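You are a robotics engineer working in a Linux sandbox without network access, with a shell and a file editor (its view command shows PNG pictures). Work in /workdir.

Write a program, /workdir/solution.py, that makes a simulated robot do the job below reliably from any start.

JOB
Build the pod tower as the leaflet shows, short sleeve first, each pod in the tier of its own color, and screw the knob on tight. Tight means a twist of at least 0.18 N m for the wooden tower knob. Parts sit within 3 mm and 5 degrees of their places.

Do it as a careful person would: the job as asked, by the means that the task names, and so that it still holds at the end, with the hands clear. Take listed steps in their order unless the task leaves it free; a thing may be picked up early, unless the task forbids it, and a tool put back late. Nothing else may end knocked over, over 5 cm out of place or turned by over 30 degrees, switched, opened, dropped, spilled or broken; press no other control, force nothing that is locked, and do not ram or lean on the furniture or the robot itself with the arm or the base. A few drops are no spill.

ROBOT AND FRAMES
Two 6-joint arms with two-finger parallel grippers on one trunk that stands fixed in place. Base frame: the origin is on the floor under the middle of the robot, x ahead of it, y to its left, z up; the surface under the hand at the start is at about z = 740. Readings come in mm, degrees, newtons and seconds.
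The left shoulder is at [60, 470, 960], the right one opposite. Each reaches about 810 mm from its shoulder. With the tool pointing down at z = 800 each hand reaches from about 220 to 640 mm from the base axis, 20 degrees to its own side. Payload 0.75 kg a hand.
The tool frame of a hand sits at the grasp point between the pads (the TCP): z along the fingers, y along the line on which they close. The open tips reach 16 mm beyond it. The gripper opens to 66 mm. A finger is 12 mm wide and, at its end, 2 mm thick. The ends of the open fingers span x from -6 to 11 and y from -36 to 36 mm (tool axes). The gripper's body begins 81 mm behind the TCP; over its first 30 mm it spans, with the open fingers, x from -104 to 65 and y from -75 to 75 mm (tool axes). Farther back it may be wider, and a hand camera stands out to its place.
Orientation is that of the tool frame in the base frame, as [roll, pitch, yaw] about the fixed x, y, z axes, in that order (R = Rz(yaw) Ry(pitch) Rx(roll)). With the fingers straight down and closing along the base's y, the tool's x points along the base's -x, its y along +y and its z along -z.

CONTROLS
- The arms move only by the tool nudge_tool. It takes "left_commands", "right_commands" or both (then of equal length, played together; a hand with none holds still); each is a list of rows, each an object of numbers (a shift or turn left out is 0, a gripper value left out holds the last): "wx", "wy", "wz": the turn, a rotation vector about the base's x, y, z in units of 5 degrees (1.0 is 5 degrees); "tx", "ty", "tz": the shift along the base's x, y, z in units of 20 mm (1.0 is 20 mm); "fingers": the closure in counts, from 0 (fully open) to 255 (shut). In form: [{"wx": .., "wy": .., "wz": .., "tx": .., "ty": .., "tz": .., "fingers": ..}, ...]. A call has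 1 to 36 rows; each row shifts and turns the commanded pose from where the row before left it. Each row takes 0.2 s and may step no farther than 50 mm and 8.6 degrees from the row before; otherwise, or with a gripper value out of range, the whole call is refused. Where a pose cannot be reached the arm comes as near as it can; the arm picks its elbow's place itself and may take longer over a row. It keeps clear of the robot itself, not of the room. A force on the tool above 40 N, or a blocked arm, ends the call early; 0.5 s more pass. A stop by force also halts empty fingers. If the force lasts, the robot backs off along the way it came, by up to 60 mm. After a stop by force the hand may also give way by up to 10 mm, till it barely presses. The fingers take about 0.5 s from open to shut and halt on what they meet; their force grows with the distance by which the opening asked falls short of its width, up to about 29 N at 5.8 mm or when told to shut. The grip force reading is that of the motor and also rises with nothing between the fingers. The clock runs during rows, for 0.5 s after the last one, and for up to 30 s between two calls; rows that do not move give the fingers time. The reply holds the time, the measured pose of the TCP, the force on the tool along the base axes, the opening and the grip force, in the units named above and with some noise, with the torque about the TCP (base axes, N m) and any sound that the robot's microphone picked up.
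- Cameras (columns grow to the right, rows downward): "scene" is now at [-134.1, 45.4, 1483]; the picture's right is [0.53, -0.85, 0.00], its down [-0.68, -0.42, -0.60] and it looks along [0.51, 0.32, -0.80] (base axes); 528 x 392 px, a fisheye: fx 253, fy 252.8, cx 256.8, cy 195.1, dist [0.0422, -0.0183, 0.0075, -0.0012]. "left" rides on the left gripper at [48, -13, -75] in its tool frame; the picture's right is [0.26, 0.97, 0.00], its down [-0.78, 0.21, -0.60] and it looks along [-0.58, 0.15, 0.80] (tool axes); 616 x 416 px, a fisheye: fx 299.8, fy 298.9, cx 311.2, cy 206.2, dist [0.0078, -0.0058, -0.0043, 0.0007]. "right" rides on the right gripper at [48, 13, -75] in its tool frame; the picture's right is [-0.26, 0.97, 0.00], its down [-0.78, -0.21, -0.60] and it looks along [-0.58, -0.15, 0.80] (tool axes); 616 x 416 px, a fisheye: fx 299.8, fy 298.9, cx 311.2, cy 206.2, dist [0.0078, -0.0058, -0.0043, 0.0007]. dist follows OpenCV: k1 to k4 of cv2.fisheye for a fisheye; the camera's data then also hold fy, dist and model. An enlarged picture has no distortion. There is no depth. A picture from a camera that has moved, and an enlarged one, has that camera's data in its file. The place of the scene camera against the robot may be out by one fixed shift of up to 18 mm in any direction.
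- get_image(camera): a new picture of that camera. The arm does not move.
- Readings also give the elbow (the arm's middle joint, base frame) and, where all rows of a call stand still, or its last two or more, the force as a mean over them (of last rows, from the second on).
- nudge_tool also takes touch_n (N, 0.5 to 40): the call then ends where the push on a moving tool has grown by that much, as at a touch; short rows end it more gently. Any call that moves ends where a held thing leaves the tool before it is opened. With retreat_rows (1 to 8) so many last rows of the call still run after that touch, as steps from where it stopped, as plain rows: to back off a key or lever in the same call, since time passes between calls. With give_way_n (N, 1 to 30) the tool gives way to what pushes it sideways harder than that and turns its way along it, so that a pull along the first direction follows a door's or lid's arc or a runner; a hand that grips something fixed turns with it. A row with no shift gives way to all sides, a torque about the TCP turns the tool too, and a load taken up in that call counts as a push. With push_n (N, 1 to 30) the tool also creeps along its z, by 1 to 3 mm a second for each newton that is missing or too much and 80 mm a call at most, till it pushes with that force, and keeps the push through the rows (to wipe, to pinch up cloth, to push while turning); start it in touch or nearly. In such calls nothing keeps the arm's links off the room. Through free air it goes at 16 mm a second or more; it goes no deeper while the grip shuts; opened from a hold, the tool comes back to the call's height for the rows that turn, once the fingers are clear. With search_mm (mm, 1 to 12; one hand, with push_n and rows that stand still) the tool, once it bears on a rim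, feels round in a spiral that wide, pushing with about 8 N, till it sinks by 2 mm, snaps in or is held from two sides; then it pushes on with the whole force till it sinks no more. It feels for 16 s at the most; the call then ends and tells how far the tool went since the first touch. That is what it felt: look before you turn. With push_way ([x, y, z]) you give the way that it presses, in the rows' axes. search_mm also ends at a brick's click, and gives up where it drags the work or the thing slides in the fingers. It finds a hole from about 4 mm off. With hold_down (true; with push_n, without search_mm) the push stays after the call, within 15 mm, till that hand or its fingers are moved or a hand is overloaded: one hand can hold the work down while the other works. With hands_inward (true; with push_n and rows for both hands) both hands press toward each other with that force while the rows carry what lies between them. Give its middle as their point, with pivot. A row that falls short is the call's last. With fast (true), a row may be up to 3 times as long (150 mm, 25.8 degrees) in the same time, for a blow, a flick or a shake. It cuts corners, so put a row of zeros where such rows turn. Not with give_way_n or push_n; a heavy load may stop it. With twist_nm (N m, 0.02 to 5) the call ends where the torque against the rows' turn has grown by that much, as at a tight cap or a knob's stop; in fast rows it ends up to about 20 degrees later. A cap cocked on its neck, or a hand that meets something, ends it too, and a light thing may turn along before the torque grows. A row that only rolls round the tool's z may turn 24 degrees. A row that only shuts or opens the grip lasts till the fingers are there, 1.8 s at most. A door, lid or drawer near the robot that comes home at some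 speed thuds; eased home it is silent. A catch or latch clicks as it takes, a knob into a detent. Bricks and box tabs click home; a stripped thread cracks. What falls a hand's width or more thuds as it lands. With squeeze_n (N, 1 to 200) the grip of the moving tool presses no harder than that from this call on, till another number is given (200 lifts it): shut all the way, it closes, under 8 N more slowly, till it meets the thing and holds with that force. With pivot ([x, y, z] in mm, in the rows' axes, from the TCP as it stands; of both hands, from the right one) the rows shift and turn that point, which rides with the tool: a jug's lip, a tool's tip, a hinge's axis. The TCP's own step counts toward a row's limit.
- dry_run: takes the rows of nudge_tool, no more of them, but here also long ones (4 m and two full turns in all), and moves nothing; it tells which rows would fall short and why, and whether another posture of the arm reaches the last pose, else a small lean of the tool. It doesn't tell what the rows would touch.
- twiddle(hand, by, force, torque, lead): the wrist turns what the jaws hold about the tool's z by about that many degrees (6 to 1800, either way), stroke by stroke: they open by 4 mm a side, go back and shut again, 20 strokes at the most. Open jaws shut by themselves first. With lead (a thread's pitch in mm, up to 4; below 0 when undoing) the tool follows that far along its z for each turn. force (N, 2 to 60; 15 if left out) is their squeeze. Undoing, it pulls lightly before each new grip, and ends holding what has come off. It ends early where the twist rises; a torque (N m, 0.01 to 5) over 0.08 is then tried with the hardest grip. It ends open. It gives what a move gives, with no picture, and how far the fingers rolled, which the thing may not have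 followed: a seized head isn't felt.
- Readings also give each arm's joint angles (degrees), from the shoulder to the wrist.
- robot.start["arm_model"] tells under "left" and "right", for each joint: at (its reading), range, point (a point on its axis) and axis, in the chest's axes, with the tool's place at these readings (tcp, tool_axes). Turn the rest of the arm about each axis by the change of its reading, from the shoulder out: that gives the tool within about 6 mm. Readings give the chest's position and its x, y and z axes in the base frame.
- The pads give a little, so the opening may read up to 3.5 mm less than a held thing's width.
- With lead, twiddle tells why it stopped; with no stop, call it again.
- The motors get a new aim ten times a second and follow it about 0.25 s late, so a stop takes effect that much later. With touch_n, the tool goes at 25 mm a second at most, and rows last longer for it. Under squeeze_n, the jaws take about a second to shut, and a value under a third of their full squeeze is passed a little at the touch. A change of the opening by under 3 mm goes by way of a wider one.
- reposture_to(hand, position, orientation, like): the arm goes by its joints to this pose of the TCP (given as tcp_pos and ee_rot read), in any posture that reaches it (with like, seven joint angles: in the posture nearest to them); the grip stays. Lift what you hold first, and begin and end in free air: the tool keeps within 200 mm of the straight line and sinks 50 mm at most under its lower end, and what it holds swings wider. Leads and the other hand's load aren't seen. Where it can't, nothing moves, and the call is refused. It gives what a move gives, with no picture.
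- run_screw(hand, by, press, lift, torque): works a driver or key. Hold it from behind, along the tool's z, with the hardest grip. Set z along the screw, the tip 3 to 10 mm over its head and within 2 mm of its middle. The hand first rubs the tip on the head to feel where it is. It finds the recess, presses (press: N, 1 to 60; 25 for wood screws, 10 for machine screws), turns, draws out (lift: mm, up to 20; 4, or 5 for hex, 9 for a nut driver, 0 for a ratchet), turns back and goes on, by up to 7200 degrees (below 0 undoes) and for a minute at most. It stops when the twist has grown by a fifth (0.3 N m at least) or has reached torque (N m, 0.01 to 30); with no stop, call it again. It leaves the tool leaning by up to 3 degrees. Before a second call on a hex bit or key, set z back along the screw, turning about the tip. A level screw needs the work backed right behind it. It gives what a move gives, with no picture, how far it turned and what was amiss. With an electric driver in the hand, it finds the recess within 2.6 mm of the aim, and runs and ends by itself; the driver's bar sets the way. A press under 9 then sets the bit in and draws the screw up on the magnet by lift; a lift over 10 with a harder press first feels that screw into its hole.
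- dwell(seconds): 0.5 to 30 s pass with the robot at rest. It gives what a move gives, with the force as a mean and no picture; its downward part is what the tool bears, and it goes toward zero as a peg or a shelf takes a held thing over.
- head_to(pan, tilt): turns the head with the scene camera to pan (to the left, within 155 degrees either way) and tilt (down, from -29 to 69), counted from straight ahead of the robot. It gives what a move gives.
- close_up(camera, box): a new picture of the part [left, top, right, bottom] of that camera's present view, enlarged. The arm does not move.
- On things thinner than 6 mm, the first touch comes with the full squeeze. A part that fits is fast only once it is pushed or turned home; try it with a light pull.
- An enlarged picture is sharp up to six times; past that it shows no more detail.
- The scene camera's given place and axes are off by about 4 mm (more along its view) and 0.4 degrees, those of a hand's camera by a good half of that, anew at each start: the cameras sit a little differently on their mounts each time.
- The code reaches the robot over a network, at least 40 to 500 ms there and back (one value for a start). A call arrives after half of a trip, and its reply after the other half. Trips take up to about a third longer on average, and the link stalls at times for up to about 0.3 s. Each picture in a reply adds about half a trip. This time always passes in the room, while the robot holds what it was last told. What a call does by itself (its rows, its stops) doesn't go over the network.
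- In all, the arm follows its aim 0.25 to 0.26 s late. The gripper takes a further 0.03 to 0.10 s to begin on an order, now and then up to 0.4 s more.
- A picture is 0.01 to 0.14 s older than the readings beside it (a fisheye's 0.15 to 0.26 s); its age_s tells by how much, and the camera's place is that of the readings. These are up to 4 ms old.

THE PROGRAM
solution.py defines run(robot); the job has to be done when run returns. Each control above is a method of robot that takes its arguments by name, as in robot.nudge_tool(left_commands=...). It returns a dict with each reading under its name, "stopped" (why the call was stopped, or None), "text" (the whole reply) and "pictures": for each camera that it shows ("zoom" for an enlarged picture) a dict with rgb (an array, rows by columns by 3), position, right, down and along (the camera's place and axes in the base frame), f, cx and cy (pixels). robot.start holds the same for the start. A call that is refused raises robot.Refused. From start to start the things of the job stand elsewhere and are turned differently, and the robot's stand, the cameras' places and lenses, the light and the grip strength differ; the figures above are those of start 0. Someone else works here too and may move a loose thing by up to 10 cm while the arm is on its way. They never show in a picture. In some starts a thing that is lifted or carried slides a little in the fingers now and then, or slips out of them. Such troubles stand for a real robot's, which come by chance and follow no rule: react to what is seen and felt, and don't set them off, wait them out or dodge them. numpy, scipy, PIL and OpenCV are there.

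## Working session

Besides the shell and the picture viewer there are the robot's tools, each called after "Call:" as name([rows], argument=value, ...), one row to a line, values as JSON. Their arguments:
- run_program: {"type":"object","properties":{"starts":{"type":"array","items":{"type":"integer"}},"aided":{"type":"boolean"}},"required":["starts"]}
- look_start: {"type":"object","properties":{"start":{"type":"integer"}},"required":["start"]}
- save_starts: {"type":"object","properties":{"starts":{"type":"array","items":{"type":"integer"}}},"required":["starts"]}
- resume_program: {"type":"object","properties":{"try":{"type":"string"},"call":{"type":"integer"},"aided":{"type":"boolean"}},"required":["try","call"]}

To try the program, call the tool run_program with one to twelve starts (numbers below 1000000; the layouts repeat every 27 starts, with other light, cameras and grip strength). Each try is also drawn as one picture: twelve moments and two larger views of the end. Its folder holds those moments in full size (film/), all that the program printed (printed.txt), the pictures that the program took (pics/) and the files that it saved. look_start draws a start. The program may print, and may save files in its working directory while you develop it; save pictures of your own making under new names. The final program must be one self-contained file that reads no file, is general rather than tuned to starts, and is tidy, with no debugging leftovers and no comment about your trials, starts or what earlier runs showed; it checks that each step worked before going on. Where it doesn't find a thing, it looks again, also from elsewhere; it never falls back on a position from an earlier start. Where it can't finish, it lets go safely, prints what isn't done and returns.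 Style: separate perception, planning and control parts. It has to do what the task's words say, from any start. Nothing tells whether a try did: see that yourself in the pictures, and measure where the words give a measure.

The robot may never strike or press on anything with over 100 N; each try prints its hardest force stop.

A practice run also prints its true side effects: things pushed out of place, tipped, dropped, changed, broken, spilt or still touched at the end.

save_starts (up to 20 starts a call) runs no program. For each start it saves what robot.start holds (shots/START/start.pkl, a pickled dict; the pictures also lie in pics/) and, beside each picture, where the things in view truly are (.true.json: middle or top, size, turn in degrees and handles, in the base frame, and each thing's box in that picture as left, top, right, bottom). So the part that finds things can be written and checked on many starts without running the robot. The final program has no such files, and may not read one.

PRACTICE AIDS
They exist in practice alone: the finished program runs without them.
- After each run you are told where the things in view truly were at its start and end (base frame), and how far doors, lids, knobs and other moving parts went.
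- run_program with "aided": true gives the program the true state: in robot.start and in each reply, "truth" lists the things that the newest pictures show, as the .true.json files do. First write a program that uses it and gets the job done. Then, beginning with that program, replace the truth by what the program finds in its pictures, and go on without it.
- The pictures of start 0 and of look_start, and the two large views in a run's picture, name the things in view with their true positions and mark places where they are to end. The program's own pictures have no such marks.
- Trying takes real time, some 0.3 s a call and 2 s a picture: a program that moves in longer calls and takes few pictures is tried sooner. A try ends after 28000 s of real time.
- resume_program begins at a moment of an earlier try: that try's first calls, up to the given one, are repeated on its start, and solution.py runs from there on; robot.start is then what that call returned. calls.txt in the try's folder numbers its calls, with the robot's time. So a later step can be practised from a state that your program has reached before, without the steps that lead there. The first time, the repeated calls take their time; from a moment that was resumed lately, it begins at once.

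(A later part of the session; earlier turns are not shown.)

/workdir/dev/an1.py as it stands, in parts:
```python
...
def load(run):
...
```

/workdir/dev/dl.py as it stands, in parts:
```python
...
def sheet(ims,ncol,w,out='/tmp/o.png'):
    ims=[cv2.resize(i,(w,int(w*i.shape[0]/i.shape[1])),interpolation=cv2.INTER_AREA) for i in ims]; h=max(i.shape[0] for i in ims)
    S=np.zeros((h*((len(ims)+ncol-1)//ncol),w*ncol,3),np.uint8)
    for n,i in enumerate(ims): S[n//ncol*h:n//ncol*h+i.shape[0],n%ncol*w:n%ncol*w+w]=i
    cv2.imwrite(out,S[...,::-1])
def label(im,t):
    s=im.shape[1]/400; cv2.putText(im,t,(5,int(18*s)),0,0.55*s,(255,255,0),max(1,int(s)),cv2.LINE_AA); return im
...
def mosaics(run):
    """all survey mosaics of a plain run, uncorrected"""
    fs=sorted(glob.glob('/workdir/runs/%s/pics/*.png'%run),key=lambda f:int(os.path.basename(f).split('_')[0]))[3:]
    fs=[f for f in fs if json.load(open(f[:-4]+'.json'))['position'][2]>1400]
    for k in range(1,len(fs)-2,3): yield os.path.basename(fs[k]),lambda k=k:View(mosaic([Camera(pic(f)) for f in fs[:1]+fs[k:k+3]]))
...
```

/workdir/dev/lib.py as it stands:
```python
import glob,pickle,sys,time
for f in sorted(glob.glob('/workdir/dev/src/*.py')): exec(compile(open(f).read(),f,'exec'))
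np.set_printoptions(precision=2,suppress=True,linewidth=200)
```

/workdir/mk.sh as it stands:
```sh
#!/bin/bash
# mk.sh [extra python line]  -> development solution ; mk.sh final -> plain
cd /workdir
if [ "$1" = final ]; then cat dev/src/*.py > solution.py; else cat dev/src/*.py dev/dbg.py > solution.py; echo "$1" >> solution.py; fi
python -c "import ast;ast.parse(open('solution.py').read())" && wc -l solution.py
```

```bash
cd /workdir; cat dev/src/55_site.py dev/src/60_arm.py; awk 'length>120' dev/src/*.py
```

```text
# ======================================================================================
# Planning: where the tower is built, and where parts are put aside
# ======================================================================================

UPRIGHT_REACH = 550.0  # how far from its shoulder a hand can screw the knob on


@dataclass
class Site:
    """Where the foot is to stand, the parts in its way, and the hand and tool pose that drag it there."""

    pose: Pose
    swept: np.ndarray
    blockers: list
    hand: str = None
    tool: Pose = None


def present_site(world):
    return Site(world.foot.pose, footprint(world.foot.corners), [])


def spans(points):
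    """The level distances from the left and the right shoulder."""
    return np.stack([norm((points - SHOULDER[hand])[..., :2]) for hand in HANDS], -1)


def drag_grip(planner, shift):
    """The cost, hand and tool pose of the best grip on the post for dragging the foot by the shift."""
    foot = planner.world.foot
    options = [(hand, tool) for tilt in (34, 42, 50, 58) for tool in side_grips(foot, tilt) for hand in HANDS]
    bounds = np.array([sum(planner.approach_strain(hand, tool.shifted(share * shift)) for share in (0, 0.5, 1.1)) / 3
                       for hand, tool in options])
    index, cost = cheapest(bounds, lambda i: planner.approach_crowding(foot, options[i][1]))
    return (cost, None, None) if index is None else (cost, *options[index])


def choose_site(planner):
    """A site where one hand can screw the knob on and both can serve the tower, with the least to clear away."""
    world = planner.world
    foot, plate = world.foot, world.foot.pose.to_world(rounded_square(62.5, 4, 0, 16))
    places = np.r_[[foot.pose.p], lattice(range(280, 620, 15), range(-240, 241, 15), [TABLE])]
    shifts, near, far = places - foot.pose.p, spans(places).min(1), spans(places).max(1)
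    moving = norm(shifts) > 0
    bounds = norm(shifts) / 250 + 1.2 * moving
    bounds += (np.maximum(near - 500, 0) / 55) ** 2 + (np.maximum(far - 625, 0) / 45) ** 2
    bounds[near > UPRIGHT_REACH - 20 * moving] = np.inf
    for knob in (part for part in world.loose if part.kind == "knob"):
        bounds += 0.8 * (spans(knob.middle)[spans(places).argmin(1)] > 570)
    inland, sites = distance_to(~world.table | (world.clutter > 0)), {}

    def further_cost(index):
        swept = np.r_[plate, plate + shifts[index]]
        sides = ConvexHull(swept[:, :2]).equations
        blockers = [part for part in world.loose
                    if moving[index] and (part.corners[:, :2] @ sides[:, :2].T + sides[:, 2]).max(1).min() < 22]
        sites[index] = Site(foot.pose.shifted(shifts[index]), footprint(swept), blockers)
        if not moving[index]:
            return 0.0
        if look_up(inland, plate + shifts[index]).min() < 30:
            return np.inf
        cost = sum(1 + 0.5 * part.shape.square for part in blockers)
        if bounds[index] + cost < best[0]:
            strain, sites[index].hand, sites[index].tool = drag_grip(planner, shifts[index])
            cost += strain / 2
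            best[0] = min(best[0], bounds[index] + cost)
        return cost

    best = [np.inf]
    return sites.get(cheapest(bounds, further_cost)[0])


def free_spots(world, part, site):
    """Seats on the open table for a part, the handiest first."""
    others = [footprint(other.corners) for other in world.without(part).parts]
    taken = np.any([~world.table, world.clutter > 0, site.swept, *others], axis=0)
    spots = lattice(range(260, 700, 20), range(-600, 601, 20), [TABLE])
    elbow_room = look_up(np.minimum(distance_to(taken), distance_to(site.swept) - 20), spots) - part.shape.radius
    near, main = spans(spots).min(1), spans(spots)[:, spans(site.pose.p).argmin()]
    behind = (spots[:, 0] > site.pose.p[0]) & (abs(spots[:, 1] - 1.3 * site.pose.p[1]) < 120)
    cost = (np.maximum(45 - elbow_room, 0) / 25) ** 2 + norm(spots - part.middle) / 700 + 1.5 * behind
    cost += (np.maximum(abs(near - 420) - 80, 0) / 70) ** 2
    cost += np.maximum(main - 530, 0) / (20 if part.kind == "knob" else 500)
    cost[elbow_room < 14] = np.inf
    for _ in range(45):
        if np.isinf(cost).all():
            break
        spot = spots[cost.argmin()]
        cost[norm(spots - spot) < 50] = np.inf
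        yield spot


def table_seats(spot, rest, drop=6):
    turns = range(0, 90, 15) if rest.lean < 5 else range(0, 360, 30)
    return [Seat(Pose(spot, rz(angle)) @ rest, LIFT, drop, "table") for angle in turns]


def readiness(planner, part, site):
    """A test of whether the part could go straight from a pose to the tower when its turn has come."""
    later = planner.given(planner.world.without(part).ahead(part.kind, site.pose))
    seats = tower_seats(later.world)
    return lambda pose: later.transfer([part.at(pose)], seats, enough=4) is not None


def plan_relay(planner, part, site):
    """A transfer that stands the part on a free spot from which it can go to the tower."""
    ready = readiness(planner, part, site)
    for spot in free_spots(planner.world, part, site):
        seats = table_seats(spot, Pose())
        plan = planner.transfer([part], seats, 1.0)
        if plan and ready(plan.placing.seat.pose):
            return plan
        seats = [seat for seat in seats if plan and part.shape.square and ready(seat.pose)]
        if seats and (plan := planner.transfer([part], seats, 1.0)):
            return plan
    return None


def plan_passing(planner, part, site):
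    """A transfer that stands the part on a free spot from which it can be relayed."""
    ready, cleared = readiness(planner, part, site), planner.given(planner.world.without(part))
    spots = list(free_spots(planner.world, part, site))
    goals = [table_seats(spot, Pose()) for spot in itertools.islice((s for s in spots if ready(Pose(s))), 3)]
    for spot in spots:
        plan = planner.transfer([part], table_seats(spot, Pose()), 1.0)
        if plan and any(cleared.transfer([part.at(plan.placing.seat.pose)], seats, 4) for seats in goals):
            return plan
    return None


def plan_standing(planner, part, site):
    """A transfer that stands the part on any free spot."""
    spots = free_spots(planner.world, part, site)
    return first(planner.transfer([part], table_seats(spot, Pose()), 1.0) for spot in spots)


def plan_laying(planner, part, site):
    """A transfer that lays a fallen part on its side in such a way that it can be stood up from there."""
    cleared = planner.given(planner.world.without(part))
    rests = sorted((rest for rest in part.shape.rests() if 5 < rest.lean < 120), key=lambda rest: rest.lean)
    for spot, rest in itertools.product(itertools.islice(free_spots(planner.world, part, site), 12), rests):
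        shoulder = SHOULDER[HANDS[spans(spot).argmin()]]
        for seat in sorted(table_seats(spot, rest, 14), key=lambda s: s.pose.R[:, 2] @ (spot - shoulder))[:5]:
            plan = planner.transfer([part], [seat], 1.0)
            if plan and cleared.transfer([part.at(seat.pose)], table_seats(spot, Pose()), 4):
                return plan
    return None


def plan_nearing(planner, part, site):
    """A transfer that takes a part which can't go straight to the tower one step nearer to that."""
    if part.pose.lean < 5 or (part.pose.lean > 175 and part.shape.two_way):
        ways = (plan_relay, plan_passing)
    else:
        ways = (plan_relay, plan_standing, plan_laying) if part.pose.lean < 125 else (plan_laying,)
    return first(way(planner, part, site) for way in ways)


def plan_moving_out(planner, part, site):
    """A transfer that takes a hemmed-in part into the open: upright, upside down, or else lying."""
    rests = sorted(part.shape.rests(), key=lambda rest: abs(wrap(rest.lean, 180)))
    spots = list(itertools.islice(free_spots(planner.world, part, site), 12))
    return first(planner.transfer([part], table_seats(spot, rest, 14), 1.0) for rest in rests for spot in spots)


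def plan_making_room(planner, part, site):
    """A transfer that takes away another loose part which keeps the part from being brought to the tower."""
    world = planner.world
    others = [other for other in world.loose if other is not part]
    others.sort(key=lambda other: norm(other.middle - part.middle) + norm(other.middle - site.pose.p))
    for other in others[:6]:
        freed = planner.given(world.without(other))
        plan = freed.transfer([part], tower_seats(world), 4) or plan_nearing(freed, part, site)
        if plan:
            around = ring(part.shape.radius + 50)
            needed = footprint(around + part.middle) | footprint(around + plan.placing.goal.p)
            if plan := plan_standing(planner, other, replace(site, swept=site.swept | needed)):
                return plan
    return None


def plan_setting_down(planner, hand, load, site):
    """A placing that puts a held part on a free spot: upright, or else in any way that it can rest."""
    for drop, rest in itertools.product((6, 25), sorted(load.shape.rests(), key=lambda rest: rest.lean)):
        for spot in free_spots(planner.world, load.at(Pose(site.pose.p)), site):
            if placing := planner.placing(hand, load, table_seats(spot, rest, drop)):
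                return placing
    return None

# ======================================================================================
# Control: moving the soft arms
# ======================================================================================

TOUCH = 12.0  # N


def eased(seconds):
    """Shares of the way at the end of each row, for a soft start and stop."""
    count = max(1, int(np.ceil(seconds / 0.2)))
    if count < 3:
        return np.arange(1, count + 1) / count
    steps = np.r_[0.3, 0.7, np.ones(count - 1), 0.7, 0.3, 0.1]
    return np.cumsum(steps) / steps.sum()


class Arm:
    """Drives one arm along joint paths, making up for the lag that weight and friction cause."""

    def __init__(self, robot, hand):
        self.robot, self.hand = robot, hand
        self.model = ArmModel(hand)
        self.slack = np.zeros(6)  # how far the joints' aims lie from where they would rest without friction
        self.load = None  # the held part, in the tool's frame
        self.note(robot.start)

    def note(self, reply):
        self.reply = reply
        axes = Rotation.from_euler("xyz", reply[self.hand + "_ee_rot"], degrees=True).as_matrix()
        told = np.delete(reply[self.hand + "_joint angles"], 2)
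        solved = inverse(self.hand, Pose(reply[self.hand + "_tcp_pos"], axes))
        self.q = solved if abs(solved - told).max() < 1 else told
        self.opening = reply[self.hand + "_grip_width"]
        self.twist = reply[self.hand + "_ft_torque"][2]

    @property
    def tool(self):
        return self.model.tool(self.q)

    def sag(self, q):
        """How far the joints' aims lie above the readings under the arm's own weight."""
        elbow, wrist, tool = arm_points(self.hand, q)
        out = rz(-SIDE[self.hand] * q[0])[:, 0]
        hand = wrist + 0.4 * (tool.p - wrist)
        levers = np.array([wrist - SHOULDER[self.hand], hand - elbow]) @ out / 1000
        return np.array([0, -2.6 * levers[0], -1.5 * levers[1], 0, 0, 0])

    def play(self, q):
        """How far a moving joint lags behind its aim; the shoulder's friction grows with its load."""
        return np.array([0.12, max(0.3, -0.55 * self.sag(q)[1]), 0.33, 0.07, 0.07, 0.0])

    def rows_along(self, path):
        """Rows that take the readings through the path, and the joints' aims and slack after them."""
        aim = self.q + self.sag(self.q) + self.slack
        pose, before, rows = forward(self.hand, aim), self.q, []
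        slack = np.clip(self.slack, -self.play(self.q), self.play(self.q))
        for q in path:
            moving = abs(q - before) > 0.04
            slack = np.where(moving, self.play(q) * np.sign(q - before), slack)
            aim = q + self.sag(q) + slack
            ahead = forward(self.hand, aim)
            shift, spin = ahead.p - pose.p, turn_of(ahead.R @ pose.R.T)
            parts = int(max(norm(shift) / 48, norm(spin) / 8.2)) + 1
            values = np.r_[shift / 20, spin / 5] / parts
            rows += [dict(zip(("tx", "ty", "tz", "wx", "wy", "wz"), values.tolist())) for _ in range(parts)]
            before, pose = np.where(moving, q, before), ahead
        return rows, aim, slack

    def follow(self, path, rest=0, contact=False, **options):
        """Runs along a joint path; tells whether it got through without a stop."""
        if not np.isfinite(path).all():
            return False
        rows, aim, slack = self.rows_along(path)
        rows += [{"tx": 0.0} for _ in range(rest)]
        before = self.q
        for begin in range(0, len(rows), 36):
            self.note(self.robot.nudge_tool(**{self.hand + "_commands": rows[begin:begin + 36]}, **options))
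            if self.reply["stopped"] or any("out of reach" in key for key in self.reply):
                self.slack = np.zeros(6)
                return False
        self.slack = aim - self.q - self.sag(self.q)
        if not contact:
            dragged = (abs(self.q - before) > 0.12) & ((self.q - before) * slack > 0)
            self.slack = np.where(dragged, slack, np.clip(self.slack, -self.play(self.q), self.play(self.q)))
        return True

    def swing(self, corners, speed=200.0):
        """Goes through a list of joint angles along straight lines in joint space."""
        path = []
        for a, b in zip([self.q, *corners], corners):
            places = np.array([forward(self.hand, q).p for q in np.linspace(a, b, 7)])
            seconds = max(norm(np.diff(places, axis=0)).sum() / speed, abs(b - a).max() / (0.18 * speed))
            path += [a + share * (b - a) for share in eased(seconds) if seconds > 0]
        return self.follow(path, rest=1)

    def line(self, goal, speed=80.0, **options):
        """Takes the tool along a straight line to a true pose."""
        start = self.tool
        seconds = max(norm(goal.p - start.p) / speed, norm(turn_of(goal.R @ start.R.T)) / (0.25 * speed))
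        return self.follow([self.model.joints(start.toward(goal, share)) for share in eased(seconds)], **options)

    def haul(self, goal):
        """Drags something heavy to a pose, leading the soft joints by as much as they have fallen short."""
        lead = np.zeros(6)
        for _ in range(4):
            start = self.tool
            shares = eased(max(norm(goal.p - start.p) / 40, 1.0))
            path = [self.model.joints(start.toward(goal, share)) + min(row / 4, 1) * lead
                    for row, share in enumerate(shares, 1)]
            if not self.follow(path, contact=True) or norm(goal.p - self.tool.p) < 8:
                break
            lead = np.clip(lead + 0.9 * (self.model.joints(goal) - self.q), -8, 8)

    def miss(self, goal, point):
        """The way from a point of the tool to where it is with the tool at the goal."""
        return goal.to_world(point) - self.tool.to_world(point)

    def steer(self, miss, point, drop=0.0):
        """Lowers the wrist, and takes a point of the tool sideways by the wrist's own joints, which stick least."""
        wrist = self.tool.to_world([0, 0, -WRIST_TO_TCP])
        swing = np.degrees(0.9 * np.cross(UP, miss) / (self.tool.to_world(point) - wrist)[2])
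        return self.follow([self.model.joints(nudge(Pose(wrist), [0, 0, -drop, *swing]) @ self.tool)])

    def settle(self, goal, point, tolerance):
        """Corrects the pose until the readings put that point of the tool at the goal, or at least near it."""
        for _ in range(9):
            miss, crooked = self.miss(goal, point), norm(turn_of(goal.R @ self.tool.R.T))
            roughly = norm(miss[:2]) < 3 and abs(miss[2]) < 1.7 and crooked < 1.8
            if roughly and norm(miss[:2]) < tolerance:
                return True
            if not (self.steer(miss, point) if roughly else self.line(goal, 25)):
                return False
        miss, crooked = self.miss(goal, point), norm(turn_of(goal.R @ self.tool.R.T))
        return norm(miss[:2]) < tolerance + 2 and abs(miss[2]) < 3.2 and crooked < 4

    def glide(self, goal, point, tolerance, steps=10):
        """Brings a point of the tool down to the goal in short steps, so that no big joint has to turn back."""
        for step in range(steps + 1):
            miss = self.miss(goal, point)
            if norm(miss[:2]) < tolerance * (1 + step / steps) and miss[2] > -1:
                return True
            if step == steps or norm(miss[:2]) > 7 or not self.steer(miss, point, np.clip(-miss[2], 0, 3)):
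                break
        return False

    def lower(self, goal, allowance):
        """Goes down gently to a pose, or till it meets something; tells whether it got to within the allowance."""
        for beyond in (0, 4, 7):
            free = self.line(goal.shifted(-beyond * UP), 25, contact=True, touch_n=TOUCH)
            if self.tool.p[2] - goal.p[2] < allowance:
                return True
            if not free:
                break
        return False

    def relax(self):
        """Stops pushing against whatever the hand touches."""
        self.follow([self.q])

    def fingers(self, opening):
        count = float(np.clip(255 * (1 - opening / FULL_OPENING), 0, 255))
        self.note(self.robot.nudge_tool(**{self.hand + "_commands": [{"fingers": count}]}))
```

```bash
cd /workdir; ./mk.sh final; grep -n -i "truth\|open(\|pickle\|debug\|start [0-9]\|trial" solution.py | head; python -m pyflakes solution.py 2>&1 | head; cp solution.py /tmp/solution_045.py; rm -rf /tmp/src_045; cp -r dev/src /tmp/src_045
```

```text
2540 solution.py
1407:def wide_open(width):
1411:def just_open(width):
1482:        return self.room.crowding(way, wide_open(held_width(part.moved(tool.inv()))))
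1490:                cost = self.room.crowding([tool.shifted(height * UP)], just_open(width)) + fall
2081:            arm.fingers(just_open(held_width(load)))
2223:        arm.fingers(wide_open(width))
2242:        arm.fingers(just_open(width or held_width(arm.load)))
2340:        arm.fingers(wide_open(foot.shape.width))
2411:        arm.fingers(wide_open(knob.shape.width))
python3.13: No module named pyflakes
```

Call:
run_program(starts=[212,213,214,215,216,217])

```text
start 212: the program ran to its end; ended at 1227 s after 601 calls; force stops 0; side effects: none; picture: runs/045_start212/film.png
truly, at the start (base frame, mm): pod tower foot middle [584.0, 122.0, 824.0], turned 89.0 degrees; short spacer sleeve middle [482.0, 495.0, 754.0], turned -107.0 degrees; red tower tier middle [588.0, 337.0, 752.0], turned 162.0 degrees; dark roast pod middle [356.0, 359.0, 762.0], turned -101.0 degrees; dark roast pod middle [439.0, 134.0, 762.0], turned -101.0 degrees; dark roast pod middle [343.0, -42.0, 762.0], turned 19.0 degrees; dark roast pod middle [398.0, 436.0, 762.0], turned 50.0 degrees; long spacer sleeve middle [437.0, 331.0, 767.0], turned 20.0 degrees; green tower tier middle [508.0, -49.0, 752.0], turned 129.0 degrees; decaf pod middle [353.0, 132.0, 762.0], turned -58.0 degrees; decaf pod middle [341.0, 255.0, 762.0], turned -126.0 degrees; decaf pod middle [435.0, 215.0, 762.0], turned -55.0 degrees; decaf pod middle [484.0, -235.0, 762.0], turned -5.0 degrees; brass ferrule middle [307.0, -116.0, 746.0], turned 11.0 degrees; wooden tower knob middle [554.0, -187.0, 757.0], turned -113.0 degrees; whole shallot middle [372.0, -351.0, 755.0], turned -20.0 degrees
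truly, at the end (base frame, mm): pod tower foot middle [377.0, 86.0, 824.0], turned 91.0 degrees; red tower tier middle [377.0, 86.0, 794.0], turned 2.0 degrees; dark roast pod middle [345.0, 51.0, 782.0], turned 82.0 degrees; dark roast pod middle [343.0, 119.0, 782.0], turned -39.0 degrees; dark roast pod middle [412.0, 54.0, 782.0], turned 139.0 degrees; dark roast pod middle [409.0, 121.0, 782.0], turned 36.0 degrees; green tower tier middle [378.0, 86.0, 872.0], turned 88.0 degrees; decaf pod middle [414.0, 119.0, 860.0], turned -14.0 degrees; decaf pod middle [344.0, 122.0, 860.0], turned -83.0 degrees; decaf pod middle [410.0, 51.0, 860.0], turned 19.0 degrees; decaf pod middle [342.0, 53.0, 860.0], turned 160.0 degrees; brass ferrule middle [378.0, 86.0, 890.0], turned -110.0 degrees; wooden tower knob middle [377.0, 86.0, 913.0], turned 61.0 degrees; brown mailer left front ear middle [343.0, -534.0, 741.0], turned to -0.0 degrees (shut 90.0, open 0.0); brown mailer front wall middle [342.0, -670.0, 741.0], turned to 0.0 degrees (shut 90.0, open 0.0); brown mailer left outer wall middle [443.0, -530.0, 741.0], turned to 0.0 degrees (shut 90.0, open 0.0)
truly, parts that move: brown mailer left front ear turns from 90 (shut) to 0 (open) degrees: -0 at the start, -0 to -0 on the way, -0 at the end; brown mailer front wall turns from 90 (shut) to 0 (open) degrees: 0 at the start, 0 to 0 on the way, 0 at the end; brown mailer left outer wall turns from 90 (shut) to 0 (open) degrees: 0 at the start, 0 to 0 on the way, 0 at the end
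The tower is built and the knob is tight, at 0.28 N m.

start 213: the program ran to its end; ended at 2805 s after 1068 calls; force stops 0; side effects: tower pod13 on the floor; picture: runs/045_start213/film.png
truly, at the start (base frame, mm): pod tower foot middle [543.0, 30.0, 824.0], turned -86.0 degrees; short spacer sleeve middle [657.0, 43.0, 754.0], turned 34.0 degrees; red tower tier middle [659.0, 212.0, 752.0], turned 39.0 degrees; dark roast pod middle [574.0, 352.0, 762.0], turned -20.0 degrees; dark roast pod middle [392.0, -276.0, 762.0], turned 56.0 degrees; dark roast pod middle [423.0, 127.0, 762.0], turned 169.0 degrees; dark roast pod middle [408.0, 276.0, 762.0], turned 154.0 degrees; long spacer sleeve middle [360.0, 125.0, 767.0], turned 165.0 degrees; green tower tier middle [644.0, -164.0, 752.0], turned 52.0 degrees; decaf pod middle [462.0, -101.0, 762.0], turned 97.0 degrees; decaf pod middle [485.0, 458.0, 762.0], turned -72.0 degrees; decaf pod middle [487.0, 296.0, 762.0], turned -81.0 degrees; decaf pod middle [489.0, -357.0, 762.0], turned 114.0 degrees; brass ferrule middle [398.0, -17.0, 746.0], turned -128.0 degrees; wooden tower knob middle [468.0, 197.0, 757.0], turned 123.0 degrees; whole shallot middle [422.0, -451.0, 755.0], turned -20.0 degrees
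truly, at the end (base frame, mm): pod tower foot middle [422.0, -85.0, 824.0], turned -85.0 degrees; red tower tier middle [423.0, -85.0, 794.0], turned 6.0 degrees; dark roast pod middle [385.0, -55.0, 782.0], turned 38.0 degrees; dark roast pod middle [461.0, -116.0, 782.0], turned 38.0 degrees; dark roast pod middle [392.0, -122.0, 782.0], turned -97.0 degrees; dark roast pod middle [452.0, -47.0, 782.0], turned -5.0 degrees; long spacer sleeve middle [423.0, -85.0, 833.0], turned 130.0 degrees; green tower tier middle [422.0, -85.0, 872.0], turned 4.0 degrees; decaf pod middle [385.0, -54.0, 860.0], turned -169.0 degrees; decaf pod middle [453.0, -49.0, 860.0], turned 84.0 degrees; decaf pod middle [390.0, -122.0, 860.0], turned 148.0 degrees; decaf pod middle [325.0, -93.0, 26.0], turned 141.0 degrees; brass ferrule middle [399.0, -359.0, 746.0], turned 52.0 degrees; wooden tower knob middle [360.0, 40.0, 757.0], turned 93.0 degrees; whole shallot middle [422.0, -451.0, 755.0], turned -20.0 degrees; brown mailer left front ear middle [393.0, -634.0, 741.0], turned to -0.0 degrees (shut 90.0, open 0.0)
truly, parts that move: brown mailer left front ear turns from 90 (shut) to 0 (open) degrees: -0 at the start, -0 to -0 on the way, -0 at the end; brown mailer left back ear turns from 90 (shut) to 0 (open) degrees: 0 at the start, 0 to 0 on the way, 0 at the end
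Setback: the red pod is no longer where it was.
Setback: the green pod slipped out of the fingers.
Setback: the green pod slipped out of the fingers.
Setback: could not find the green pod.
Setback: could not find the green pod.
Setback: could not find the green pod.
Setback: could not find the green pod.
Setback: could not find the green pod.
Setback: could not find the green pod.
Setback: could not find the green pod.
Setback: could not find the green pod.
Setback: could not find the green pod.
Stopped: could not find the green pod. Not done: green pod, ferrule, knob, screwing the knob down tight.

start 214: the program ran to its end; ended at 1439 s after 616 calls; force stops 0; side effects: none; picture: runs/045_start214/film.png
truly, at the start (base frame, mm): pod tower foot middle [543.0, 150.0, 824.0], turned 164.0 degrees; short spacer sleeve middle [423.0, 296.0, 754.0], turned 153.0 degrees; red tower tier middle [567.0, 309.0, 752.0], turned -94.0 degrees; dark roast pod middle [651.0, 428.0, 762.0], turned 38.0 degrees; dark roast pod middle [354.0, -17.0, 762.0], turned 77.0 degrees; dark roast pod middle [454.0, 22.0, 762.0], turned -162.0 degrees; dark roast pod middle [330.0, 424.0, 762.0], turned -138.0 degrees; long spacer sleeve middle [341.0, 199.0, 767.0], turned -40.0 degrees; green tower tier middle [601.0, -20.0, 752.0], turned 91.0 degrees; decaf pod middle [545.0, -132.0, 762.0], turned -50.0 degrees; decaf pod middle [354.0, 328.0, 762.0], turned 134.0 degrees; decaf pod middle [458.0, 409.0, 762.0], turned -172.0 degrees; decaf pod middle [569.0, -211.0, 762.0], turned -96.0 degrees; brass ferrule middle [405.0, 152.0, 746.0], turned 108.0 degrees; wooden tower knob middle [348.0, 108.0, 757.0], turned 28.0 degrees; whole shallot middle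 [372.0, -351.0, 755.0], turned -20.0 degrees
truly, at the end (base frame, mm): pod tower foot middle [375.0, 105.0, 824.0], turned 164.0 degrees; red tower tier middle [375.0, 105.0, 794.0], turned 165.0 degrees; dark roast pod middle [416.0, 128.0, 782.0], turned -153.0 degrees; dark roast pod middle [399.0, 64.0, 782.0], turned 2.0 degrees; dark roast pod middle [333.0, 81.0, 782.0], turned 80.0 degrees; dark roast pod middle [350.0, 147.0, 782.0], turned 0.0 degrees; long spacer sleeve middle [375.0, 106.0, 833.0], turned -42.0 degrees; green tower tier middle [375.0, 106.0, 872.0], turned 73.0 degrees; decaf pod middle [352.0, 148.0, 860.0], turned -52.0 degrees; decaf pod middle [398.0, 63.0, 860.0], turned 61.0 degrees; decaf pod middle [333.0, 83.0, 860.0], turned 130.0 degrees; decaf pod middle [418.0, 128.0, 860.0], turned -19.0 degrees; brass ferrule middle [375.0, 106.0, 890.0], turned 132.0 degrees; wooden tower knob middle [375.0, 105.0, 913.0], turned -44.0 degrees; brown mailer left front ear middle [343.0, -534.0, 741.0], turned to -0.0 degrees (shut 90.0, open 0.0); brown mailer front wall middle [342.0, -670.0, 741.0], turned to 0.0 degrees (shut 90.0, open 0.0)
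truly, parts that move: brown mailer left front ear turns from 90 (shut) to 0 (open) degrees: -0 at the start, -0 to -0 on the way, -0 at the end; brown mailer front wall turns from 90 (shut) to 0 (open) degrees: 0 at the start, 0 to 0 on the way, 0 at the end
Setback: could not make out the green tier in the fingers.
Setback: the red tier slipped out of the fingers.
The tower is built and the knob is tight, at 0.29 N m.

start 215: the program ran to its end; ended at 1319 s after 566 calls; force stops 0; side effects: none; picture: runs/045_start215/film.png
truly, at the start (base frame, mm): pod tower foot middle [562.0, 83.0, 824.0], turned -10.0 degrees; short spacer sleeve middle [453.0, 96.0, 754.0], turned -29.0 degrees; red tower tier middle [616.0, 332.0, 752.0], turned 84.0 degrees; dark roast pod middle [364.0, 241.0, 762.0], turned 49.0 degrees; dark roast pod middle [333.0, -109.0, 762.0], turned -108.0 degrees; dark roast pod middle [424.0, 26.0, 762.0], turned -147.0 degrees; dark roast pod middle [363.0, 320.0, 762.0], turned 84.0 degrees; long spacer sleeve middle [438.0, -68.0, 767.0], turned -145.0 degrees; green tower tier middle [500.0, -214.0, 752.0], turned 95.0 degrees; decaf pod middle [323.0, 117.0, 762.0], turned -89.0 degrees; decaf pod middle [383.0, 456.0, 762.0], turned 128.0 degrees; decaf pod middle [490.0, 479.0, 762.0], turned -163.0 degrees; decaf pod middle [330.0, -3.0, 762.0], turned -110.0 degrees; brass ferrule middle [461.0, 248.0, 746.0], turned -88.0 degrees; wooden tower knob middle [449.0, 155.0, 757.0], turned 58.0 degrees; whole shallot middle [372.0, -401.0, 755.0], turned -20.0 degrees
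truly, at the end (base frame, mm): pod tower foot middle [373.0, 111.0, 824.0], turned -9.0 degrees; red tower tier middle [373.0, 111.0, 794.0], turned -9.0 degrees; dark roast pod middle [401.0, 73.0, 782.0], turned 32.0 degrees; dark roast pod middle [346.0, 149.0, 782.0], turned 159.0 degrees; dark roast pod middle [334.0, 82.0, 782.0], turned -71.0 degrees; green tower tier middle [373.0, 111.0, 872.0], turned 80.0 degrees; decaf pod middle [412.0, 139.0, 860.0], turned -41.0 degrees; decaf pod middle [334.0, 84.0, 860.0], turned 118.0 degrees; decaf pod middle [401.0, 73.0, 860.0], turned 113.0 degrees; decaf pod middle [346.0, 151.0, 860.0], turned 166.0 degrees; brass ferrule middle [373.0, 110.0, 890.0], turned -123.0 degrees; wooden tower knob middle [373.0, 111.0, 913.0], turned 133.0 degrees; brown mailer left front ear middle [343.0, -584.0, 741.0], turned to -0.0 degrees (shut 90.0, open 0.0); whole shallot middle [372.0, -401.0, 755.0], turned -20.0 degrees; brown mailer left wall top middle [443.0, -545.0, 741.0], turned to 0.0 degrees (shut 90.0, open 0.0); brown mailer left inner wall middle [443.0, -511.0, 741.0], turned to 0.0 degrees (shut 90.0, open 0.0)
truly, parts that move: brown mailer left front ear turns from 90 (shut) to 0 (open) degrees: -0 at the start, -0 to -0 on the way, -0 at the end; brown mailer left wall top turns from 90 (shut) to 0 (open) degrees: 0 at the start, 0 to 0 on the way, 0 at the end; brown mailer left inner wall turns from 90 (shut) to 0 (open) degrees: 0 at the start, 0 to 0 on the way, 0 at the end
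Setback: the foot is no longer where it was.
The tower is built and the knob is tight, at 0.35 N m.

start 216: the program ran to its end; ended at 1645 s after 722 calls; force stops 0; side effects: tower pod00 on the floor; picture: runs/045_start216/film.png
truly, at the start (base frame, mm): pod tower foot middle [607.0, 110.0, 824.0], turned -94.0 degrees; short spacer sleeve middle [502.0, 135.0, 754.0], turned 3.0 degrees; red tower tier middle [601.0, 288.0, 752.0], turned -167.0 degrees; dark roast pod middle [344.0, 384.0, 762.0], turned 106.0 degrees; dark roast pod middle [287.0, -75.0, 762.0], turned -83.0 degrees; dark roast pod middle [377.0, 0.0, 762.0], turned -94.0 degrees; dark roast pod middle [452.0, 252.0, 762.0], turned 78.0 degrees; long spacer sleeve middle [366.0, 194.0, 767.0], turned 67.0 degrees; green tower tier middle [584.0, -128.0, 752.0], turned 7.0 degrees; decaf pod middle [405.0, -144.0, 762.0], turned -106.0 degrees; decaf pod middle [443.0, 133.0, 762.0], turned -41.0 degrees; decaf pod middle [488.0, 28.0, 762.0], turned 83.0 degrees; decaf pod middle [367.0, -224.0, 762.0], turned -61.0 degrees; brass ferrule middle [472.0, -131.0, 746.0], turned 154.0 degrees; wooden tower knob middle [346.0, 81.0, 757.0], turned -101.0 degrees; whole shallot middle [372.0, -451.0, 755.0], turned -20.0 degrees
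truly, at the end (base frame, mm): pod tower foot middle [375.0, 81.0, 824.0], turned -92.0 degrees; red tower tier middle [375.0, 81.0, 794.0], turned -4.0 degrees; dark roast pod middle [108.0, 319.0, 26.0], turned 98.0 degrees; dark roast pod middle [407.0, 45.0, 782.0], turned 179.0 degrees; dark roast pod middle [411.0, 112.0, 782.0], turned 128.0 degrees; dark roast pod middle [343.0, 116.0, 782.0], turned 122.0 degrees; green tower tier middle [374.0, 81.0, 872.0], turned 87.0 degrees; decaf pod middle [407.0, 46.0, 860.0], turned 55.0 degrees; decaf pod middle [410.0, 114.0, 860.0], turned -30.0 degrees; decaf pod middle [339.0, 50.0, 860.0], turned -160.0 degrees; decaf pod middle [342.0, 117.0, 860.0], turned 131.0 degrees; brass ferrule middle [375.0, 81.0, 890.0], turned 93.0 degrees; wooden tower knob middle [375.0, 81.0, 913.0], turned -10.0 degrees; whole shallot middle [372.0, -451.0, 755.0], turned -20.0 degrees; brown mailer left front ear middle [343.0, -634.0, 741.0], turned to -0.0 degrees (shut 90.0, open 0.0); brown mailer left inner wall middle [443.0, -561.0, 741.0], turned to 0.0 degrees (shut 90.0, open 0.0)
truly, parts that move: brown mailer left front ear turns from 90 (shut) to 0 (open) degrees: -0 at the start, -0 to -0 on the way, -0 at the end; brown mailer left lid wing turns from 90 (shut) to 0 (open) degrees: 0 at the start, 0 to 0 on the way, 0 at the end; brown mailer left back ear turns from 90 (shut) to 0 (open) degrees: 0 at the start, 0 to 0 on the way, 0 at the end; brown mailer left inner wall turns from 90 (shut) to 0 (open) degrees: 0 at the start, 0 to 0 on the way, 0 at the end
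Setback: the red pod slipped out of the fingers.
Setback: could not find the red pod.
Setback: the long sleeve slipped out of the fingers.
Setback: the green tier slipped out of the fingers.
Setback: could not catch the thread with the knob.
The tower is built and the knob is tight, at 0.30 N m.

start 217: the program ran to its end; ended at 1312 s after 563 calls; force stops 0; side effects: none; picture: runs/045_start217/film.png
truly, at the start (base frame, mm): pod tower foot middle [494.0, -200.0, 824.0], turned 83.0 degrees; short spacer sleeve middle [442.0, -30.0, 754.0], turned -104.0 degrees; red tower tier middle [581.0, -29.0, 752.0], turned 108.0 degrees; dark roast pod middle [492.0, 215.0, 762.0], turned -119.0 degrees; dark roast pod middle [379.0, -486.0, 762.0], turned -125.0 degrees; dark roast pod middle [494.0, -553.0, 762.0], turned -13.0 degrees; dark roast pod middle [392.0, 187.0, 762.0], turned -59.0 degrees; long spacer sleeve middle [351.0, -258.0, 767.0], turned -143.0 degrees; green tower tier middle [577.0, -413.0, 752.0], turned 4.0 degrees; decaf pod middle [665.0, -289.0, 762.0], turned 142.0 degrees; decaf pod middle [352.0, -4.0, 762.0], turned -35.0 degrees; decaf pod middle [553.0, 106.0, 762.0], turned -103.0 degrees; decaf pod middle [376.0, -369.0, 762.0], turned -98.0 degrees; brass ferrule middle [600.0, -170.0, 746.0], turned 127.0 degrees; wooden tower knob middle [303.0, -147.0, 757.0], turned 117.0 degrees
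truly, at the end (base frame, mm): pod tower foot middle [352.0, -118.0, 824.0], turned 84.0 degrees; red tower tier middle [352.0, -118.0, 794.0], turned 82.0 degrees; dark roast pod middle [314.0, -146.0, 782.0], turned 149.0 degrees; dark roast pod middle [381.0, -155.0, 782.0], turned -110.0 degrees; dark roast pod middle [390.0, -89.0, 782.0], turned -78.0 degrees; dark roast pod middle [324.0, -79.0, 782.0], turned 80.0 degrees; long spacer sleeve middle [351.0, -118.0, 833.0], turned -137.0 degrees; green tower tier middle [353.0, -118.0, 872.0], turned 173.0 degrees; decaf pod middle [383.0, -157.0, 860.0], turned -41.0 degrees; decaf pod middle [315.0, -148.0, 860.0], turned 40.0 degrees; decaf pod middle [324.0, -81.0, 860.0], turned -131.0 degrees; decaf pod middle [391.0, -89.0, 860.0], turned -97.0 degrees; brass ferrule middle [352.0, -117.0, 890.0], turned 166.0 degrees; wooden tower knob middle [352.0, -118.0, 913.0], turned 76.0 degrees; whole shallot middle [372.0, -651.0, 755.0], turned -20.0 degrees; rosemary carton middle [520.0, -645.0, 751.0], turned -5.0 degrees
truly, parts that move: brown mailer left inner wall turns from 90 (shut) to 0 (open) degrees: 0 at the start, 0 to 0 on the way, 0 at the end
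Setback: the knob slipped out of the fingers.
The tower is built and the knob is tight, at 0.27 N m.
```

```bash
cd /workdir; ls runs/045_start216 runs/045_start216/film; ls runs/045_start216/pics | grep png | wc -l; head -5 runs/045_start216/calls.txt | cut -c1-300; grep -n -i "stop\|left the\|thud" runs/045_start216/calls.txt | cut -c1-260 | head -40; echo; grep -n -i "stop\|left the\|thud" runs/045_start213/calls.txt | cut -c1-260 | head -30
```

```text
runs/045_start216:
calls.txt
film
film.png
pics
printed.txt
solution.py

runs/045_start216/film:
00_0s.png
01_43s.png
02_103s.png
03_168s.png
04_254s.png
05_356s.png
06_562s.png
07_791s.png
08_1039s.png
09_1216s.png
10_1429s.png
11_1645s.png
191
1 0.2 s get_image
2 0.5 s get_image
3 5.0 s nudge_tool
4 11.1 s nudge_tool
5 12.4 s head_to
```

View /workdir/runs/045_start216/film.png

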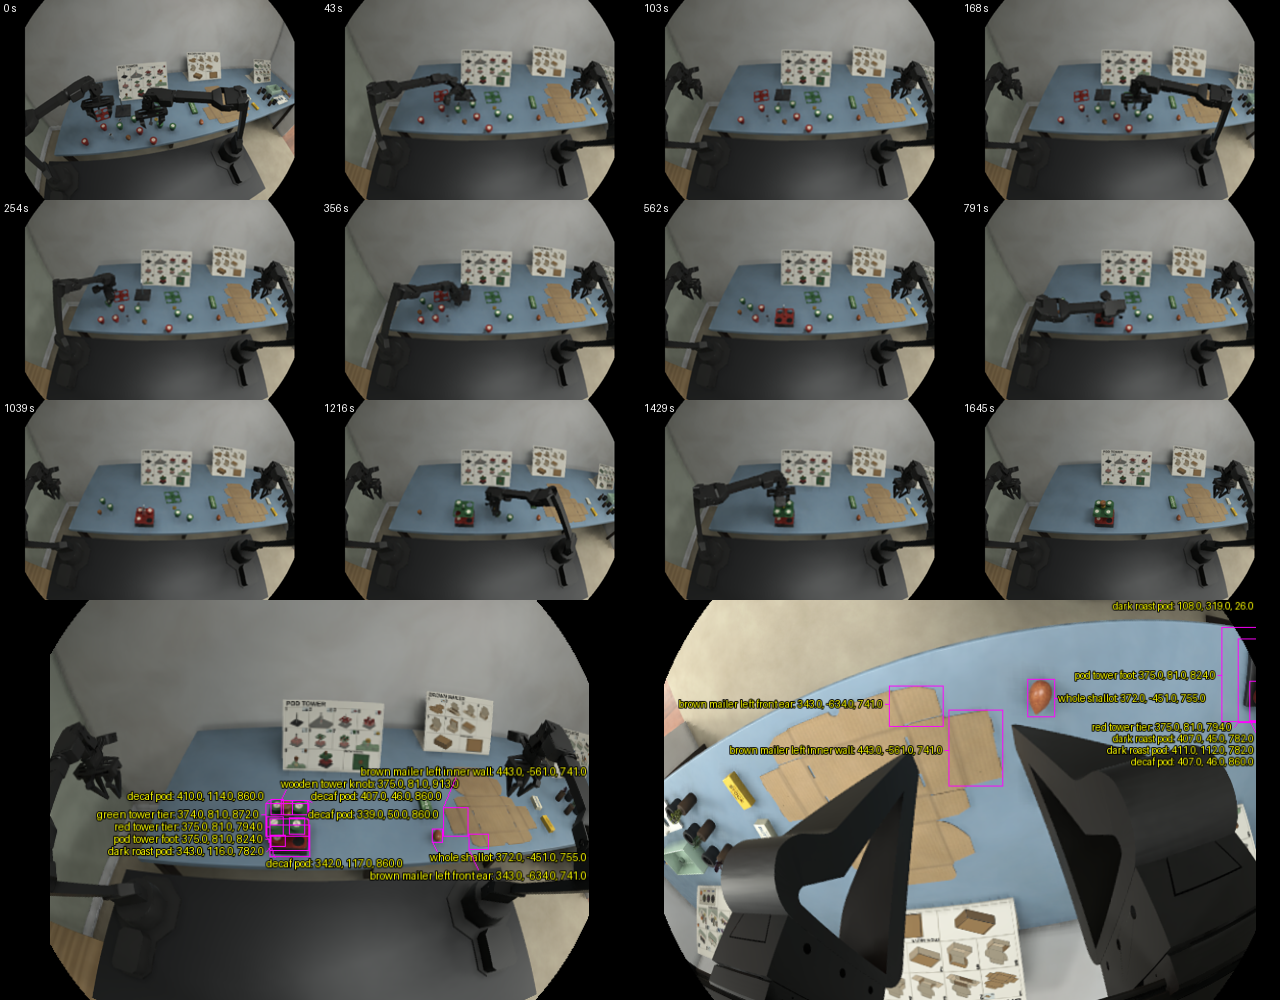

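```bash
cd /workdir; cat > /tmp/t1.py <<'E'
exec(open('/workdir/dev/dl.py').read())
run=sys.argv[1]
calls=[l.split() for l in open('/workdir/runs/%s/calls.txt'%run)]
pc=[c for c in calls if c[3] in('close_up','get_image')]
fs=sorted(glob.glob('/workdir/runs/%s/pics/*.png'%run),key=lambda f:int(os.path.basename(f).split('_')[0]))[3:]
print(len(pc),len(fs))
for c,f in zip(pc,fs):
    d=json.load(open(f[:-4]+'.json'))
    if float(sys.argv[2])<float(c[1])<float(sys.argv[3]): print(c[0],c[1],os.path.basename(f),np.round(d['position']))
E
python /tmp/t1.py 045_start216 430 1060; awk '$2>480 && $2<640' runs/045_start216/calls.txt | tr '\n' ';' | cut -c1-3000
```

```text
188 188
172 441.3 205_zoom.png [447. 162. 986.]
174 443.9 207_zoom.png [377. 162. 984.]
176 445.4 209_zoom.png [412. 164. 976.]
181 451.4 214_zoom.png [412. 160. 957.]
187 470.1 221_zoom.png [-115.   -0. 1490.]
188 470.4 222_zoom.png [-115.   -0. 1490.]
189 470.7 223_zoom.png [-115.   -0. 1490.]
192 478.6 226_left.png [538. 263. 882.]
201 497.6 236_zoom.png [435. 179. 991.]
203 499.4 238_zoom.png [ 373.  192. 1026.]
205 502.7 240_left.png [ 434.   93. 1019.]
211 510.9 246_left.png [433.  87. 988.]
218 530.5 254_zoom.png [-115.   -0. 1490.]
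219 530.8 255_zoom.png [-115.   -0. 1490.]
220 531.1 256_zoom.png [-115.   -0. 1490.]
223 543.9 259_left.png [382. 288. 868.]
231 562.0 268_zoom.png [-115.   -0. 1490.]
232 562.4 269_zoom.png [-115.   -0. 1490.]
233 562.7 270_zoom.png [-115.   -0. 1490.]
236 573.5 273_zoom.png [361. 344. 989.]
239 578.9 276_zoom.png [395. 499. 944.]
242 583.9 279_zoom.png [481. 349. 936.]
246 604.0 284_right.png [ 658. -550. 1018.]
249 612.6 287_right.png [ 512. -252.  918.]
253 622.7 291_left.png [235. 194. 936.]
257 632.1 296_right.png [ 574. -346. 1017.]
261 645.5 300_right.png [470. -54. 939.]
266 662.7 305_left.png [537. 234. 939.]
270 678.4 310_right.png [ 443. -430.  937.]
274 692.5 314_left.png [385. 574. 940.]
278 703.0 318_right.png [ 571. -595. 1016.]
281 709.7 322_right.png [ 512. -159. 1014.]
283 714.4 324_zoom.png [-115.   -0. 1490.]
284 714.8 325_zoom.png [-115.   -0. 1490.]
285 715.1 326_zoom.png [-115.   -0. 1490.]
288 724.9 329_left.png [376. 384. 865.]
294 736.1 335_left.png [462. 178. 899.]
303 755.6 345_zoom.png [-115.   -0. 1490.]
304 755.9 346_zoom.png [-115.   -0. 1490.]
305 756.2 347_zoom.png [-115.   -0. 1490.]
309 770.3 351_left.png [550. 292. 869.]
316 791.2 359_left.png [286. -14. 899.]
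326 809.7 369_zoom.png [-115.   -0. 1490.]
327 810.1 370_zoom.png [-115.   -0. 1490.]
328 810.4 371_zoom.png [-115.   -0. 1490.]
332 823.3 375_right.png [394. -64. 870.]
338 835.9 382_right.png [405. -39. 900.]
350 856.2 394_zoom.png [-115.   -0. 1490.]
351 856.5 395_zoom.png [-115.   -0. 1490.]
352 856.9 396_zoom.png [-115.   -0. 1490.]
355 867.5 399_zoom.png [ 334.  101. 1023.]
359 878.7 403_zoom.png [ 292.  -36. 1018.]
364 895.4 409_zoom.png [ 207.   61. 1018.]
366 916.5 411_zoom.png [-115.   -0. 1490.]
367 916.9 412_zoom.png [-115.   -0. 1490.]
368 917.3 413_zoom.png [-115.   -0. 1490.]
371 928.1 416_left.png [295. -44. 890.]
379 946.2 425_left.png [357. 201. 900.]
390 965.4 436_zoom.png [-115.   -0. 1490.]
391 965.8 437_zoom.png [-115.   -0. 1490.]
392 966.2 438_zoom.png [-115.   -0. 1490.]
395 973.6 441_left.png [319. 185. 912.]
402 986.6 449_zoom.png [-115.   -0. 1490.]
403 987.0 450_zoom.png [-115.   -0. 1490.]
404 987.3 451_zoom.png [-115.   -0. 1490.]
407 996.4 454_left.png [337. 156. 909.]
415 1009.1 462_zoom.png [ 327.  118. 1061.]
417 1012.4 464_zoom.png [ 328.   26. 1022.]
419 1015.2 466_zoom.png [ 329.   86. 1047.]
425 1022.4 472_zoom.png [ 330.   83. 1023.]
431 1038.3 478_zoom.png [-115.   -0. 1490.]
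432 1038.6 479_zoom.png [-115.   -0. 1490.]
433 1038.9 481_zoom.png [-115.   -0. 1490.]
436 1048.4 484_right.png [ 481. -129.  855.]
193 481.3 s nudge_tool;194 482.4 s nudge_tool;195 483.4 s nudge_tool;196 484.3 s nudge_tool;197 485.4 s nudge_tool;198 487.6 s nudge_tool;199 495.7 s nudge_tool;200 497.4 s nudge_tool;201 497.6 s close_up;202 499.1 s nudge_tool;203 499.4 s close_up;204 502.5 s nudge_tool;205 502.7 s get_image;206 505.7 s nudge_tool;207 506.6 s nudge_tool;208 507.6 s nudge_tool;209 508.5 s nudge_tool;210 510.7 s nudge_tool;211 510.9 s get_image;212 516.0 s nudge_tool;213 517.0 s nudge_tool;214 518.2 s nudge_tool;215 521.1 s nudge_tool;216 529.1 s nudge_tool;217 530.2 s nudge_tool;218 530.5 s close_up;219 530.8 s close_up;220 531.1 s close_up;221 537.2 s nudge_tool;222 543.7 s nudge_tool;223 543.9 s get_image;224 546.6 s nudge_tool;225 547.6 s nudge_tool;226 549.2 s nudge_tool;227 551.4 s nudge_tool;228 555.5 s nudge_tool;229 556.9 s nudge_tool;230 561.8 s nudge_tool;231 562.0 s close_up;232 562.4 s close_up;233 562.7 s close_up;234 566.9 s nudge_tool;235 573.3 s nudge_tool;236 573.5 s close_up;237 574.5 s nudge_tool;238 578.7 s nudge_tool;239 578.9 s close_up;240 580.0 s nudge_tool;241 583.6 s nudge_tool;242 583.9 s close_up;243 596.5 s nudge_tool;244 597.4 s nudge_tool;245 603.8 s nudge_tool;246 604.0 s get_image;247 605.1 s nudge_tool;248 612.4 s nudge_tool;249 612.6 s get_image;250 617.6 s nudge_tool;251 618.5 s nudge_tool;252 622.5 s nudge_tool;253 622.7 s get_image;254 626.9 s nudge_tool;255 627.8 s nudge_tool;256 631.8 s nudge_tool;257 632.1 s get_image;258 633.2 s nudge_tool;
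```

```bash
cd /workdir; cat > /tmp/t2.py <<'E'
exec(open('/workdir/dev/dl.py').read())
run=sys.argv[1]; want=sys.argv[2].split(','); x0,y0,x1,y1=map(int,sys.argv[3:7])
ims=[]
for name,m in mosaics(run):
    if name.split('_')[0] in want:
        im=m().camera.rgb[y0:y1,x0:x1].copy(); im=np.clip((im/255.)**0.7*255,0,255).astype(np.uint8); ims.append(label(im,name))
sheet(ims,int(sys.argv[7]),int(sys.argv[8]))
E
cat > /tmp/t3.py <<'E'
exec(open('/workdir/dev/dl.py').read())
run=sys.argv[1]; ims=[]
for n in sys.argv[2].split(','):
    f=glob.glob('/workdir/runs/%s/pics/%03d_*.png'%(run,int(n)))[0]; im=cv2.imread(f)[...,::-1]; ims.append(label(np.clip((im/255.)**0.7*255,0,255).astype(np.uint8),n))
sheet(ims,int(sys.argv[3]),int(sys.argv[4]))
E
python /tmp/t3.py 045_start216 254,255,259,268,269,273,276,279,325,346,370,395,399,403,409,412,437,450 6 300
```

```text
(no output)
```

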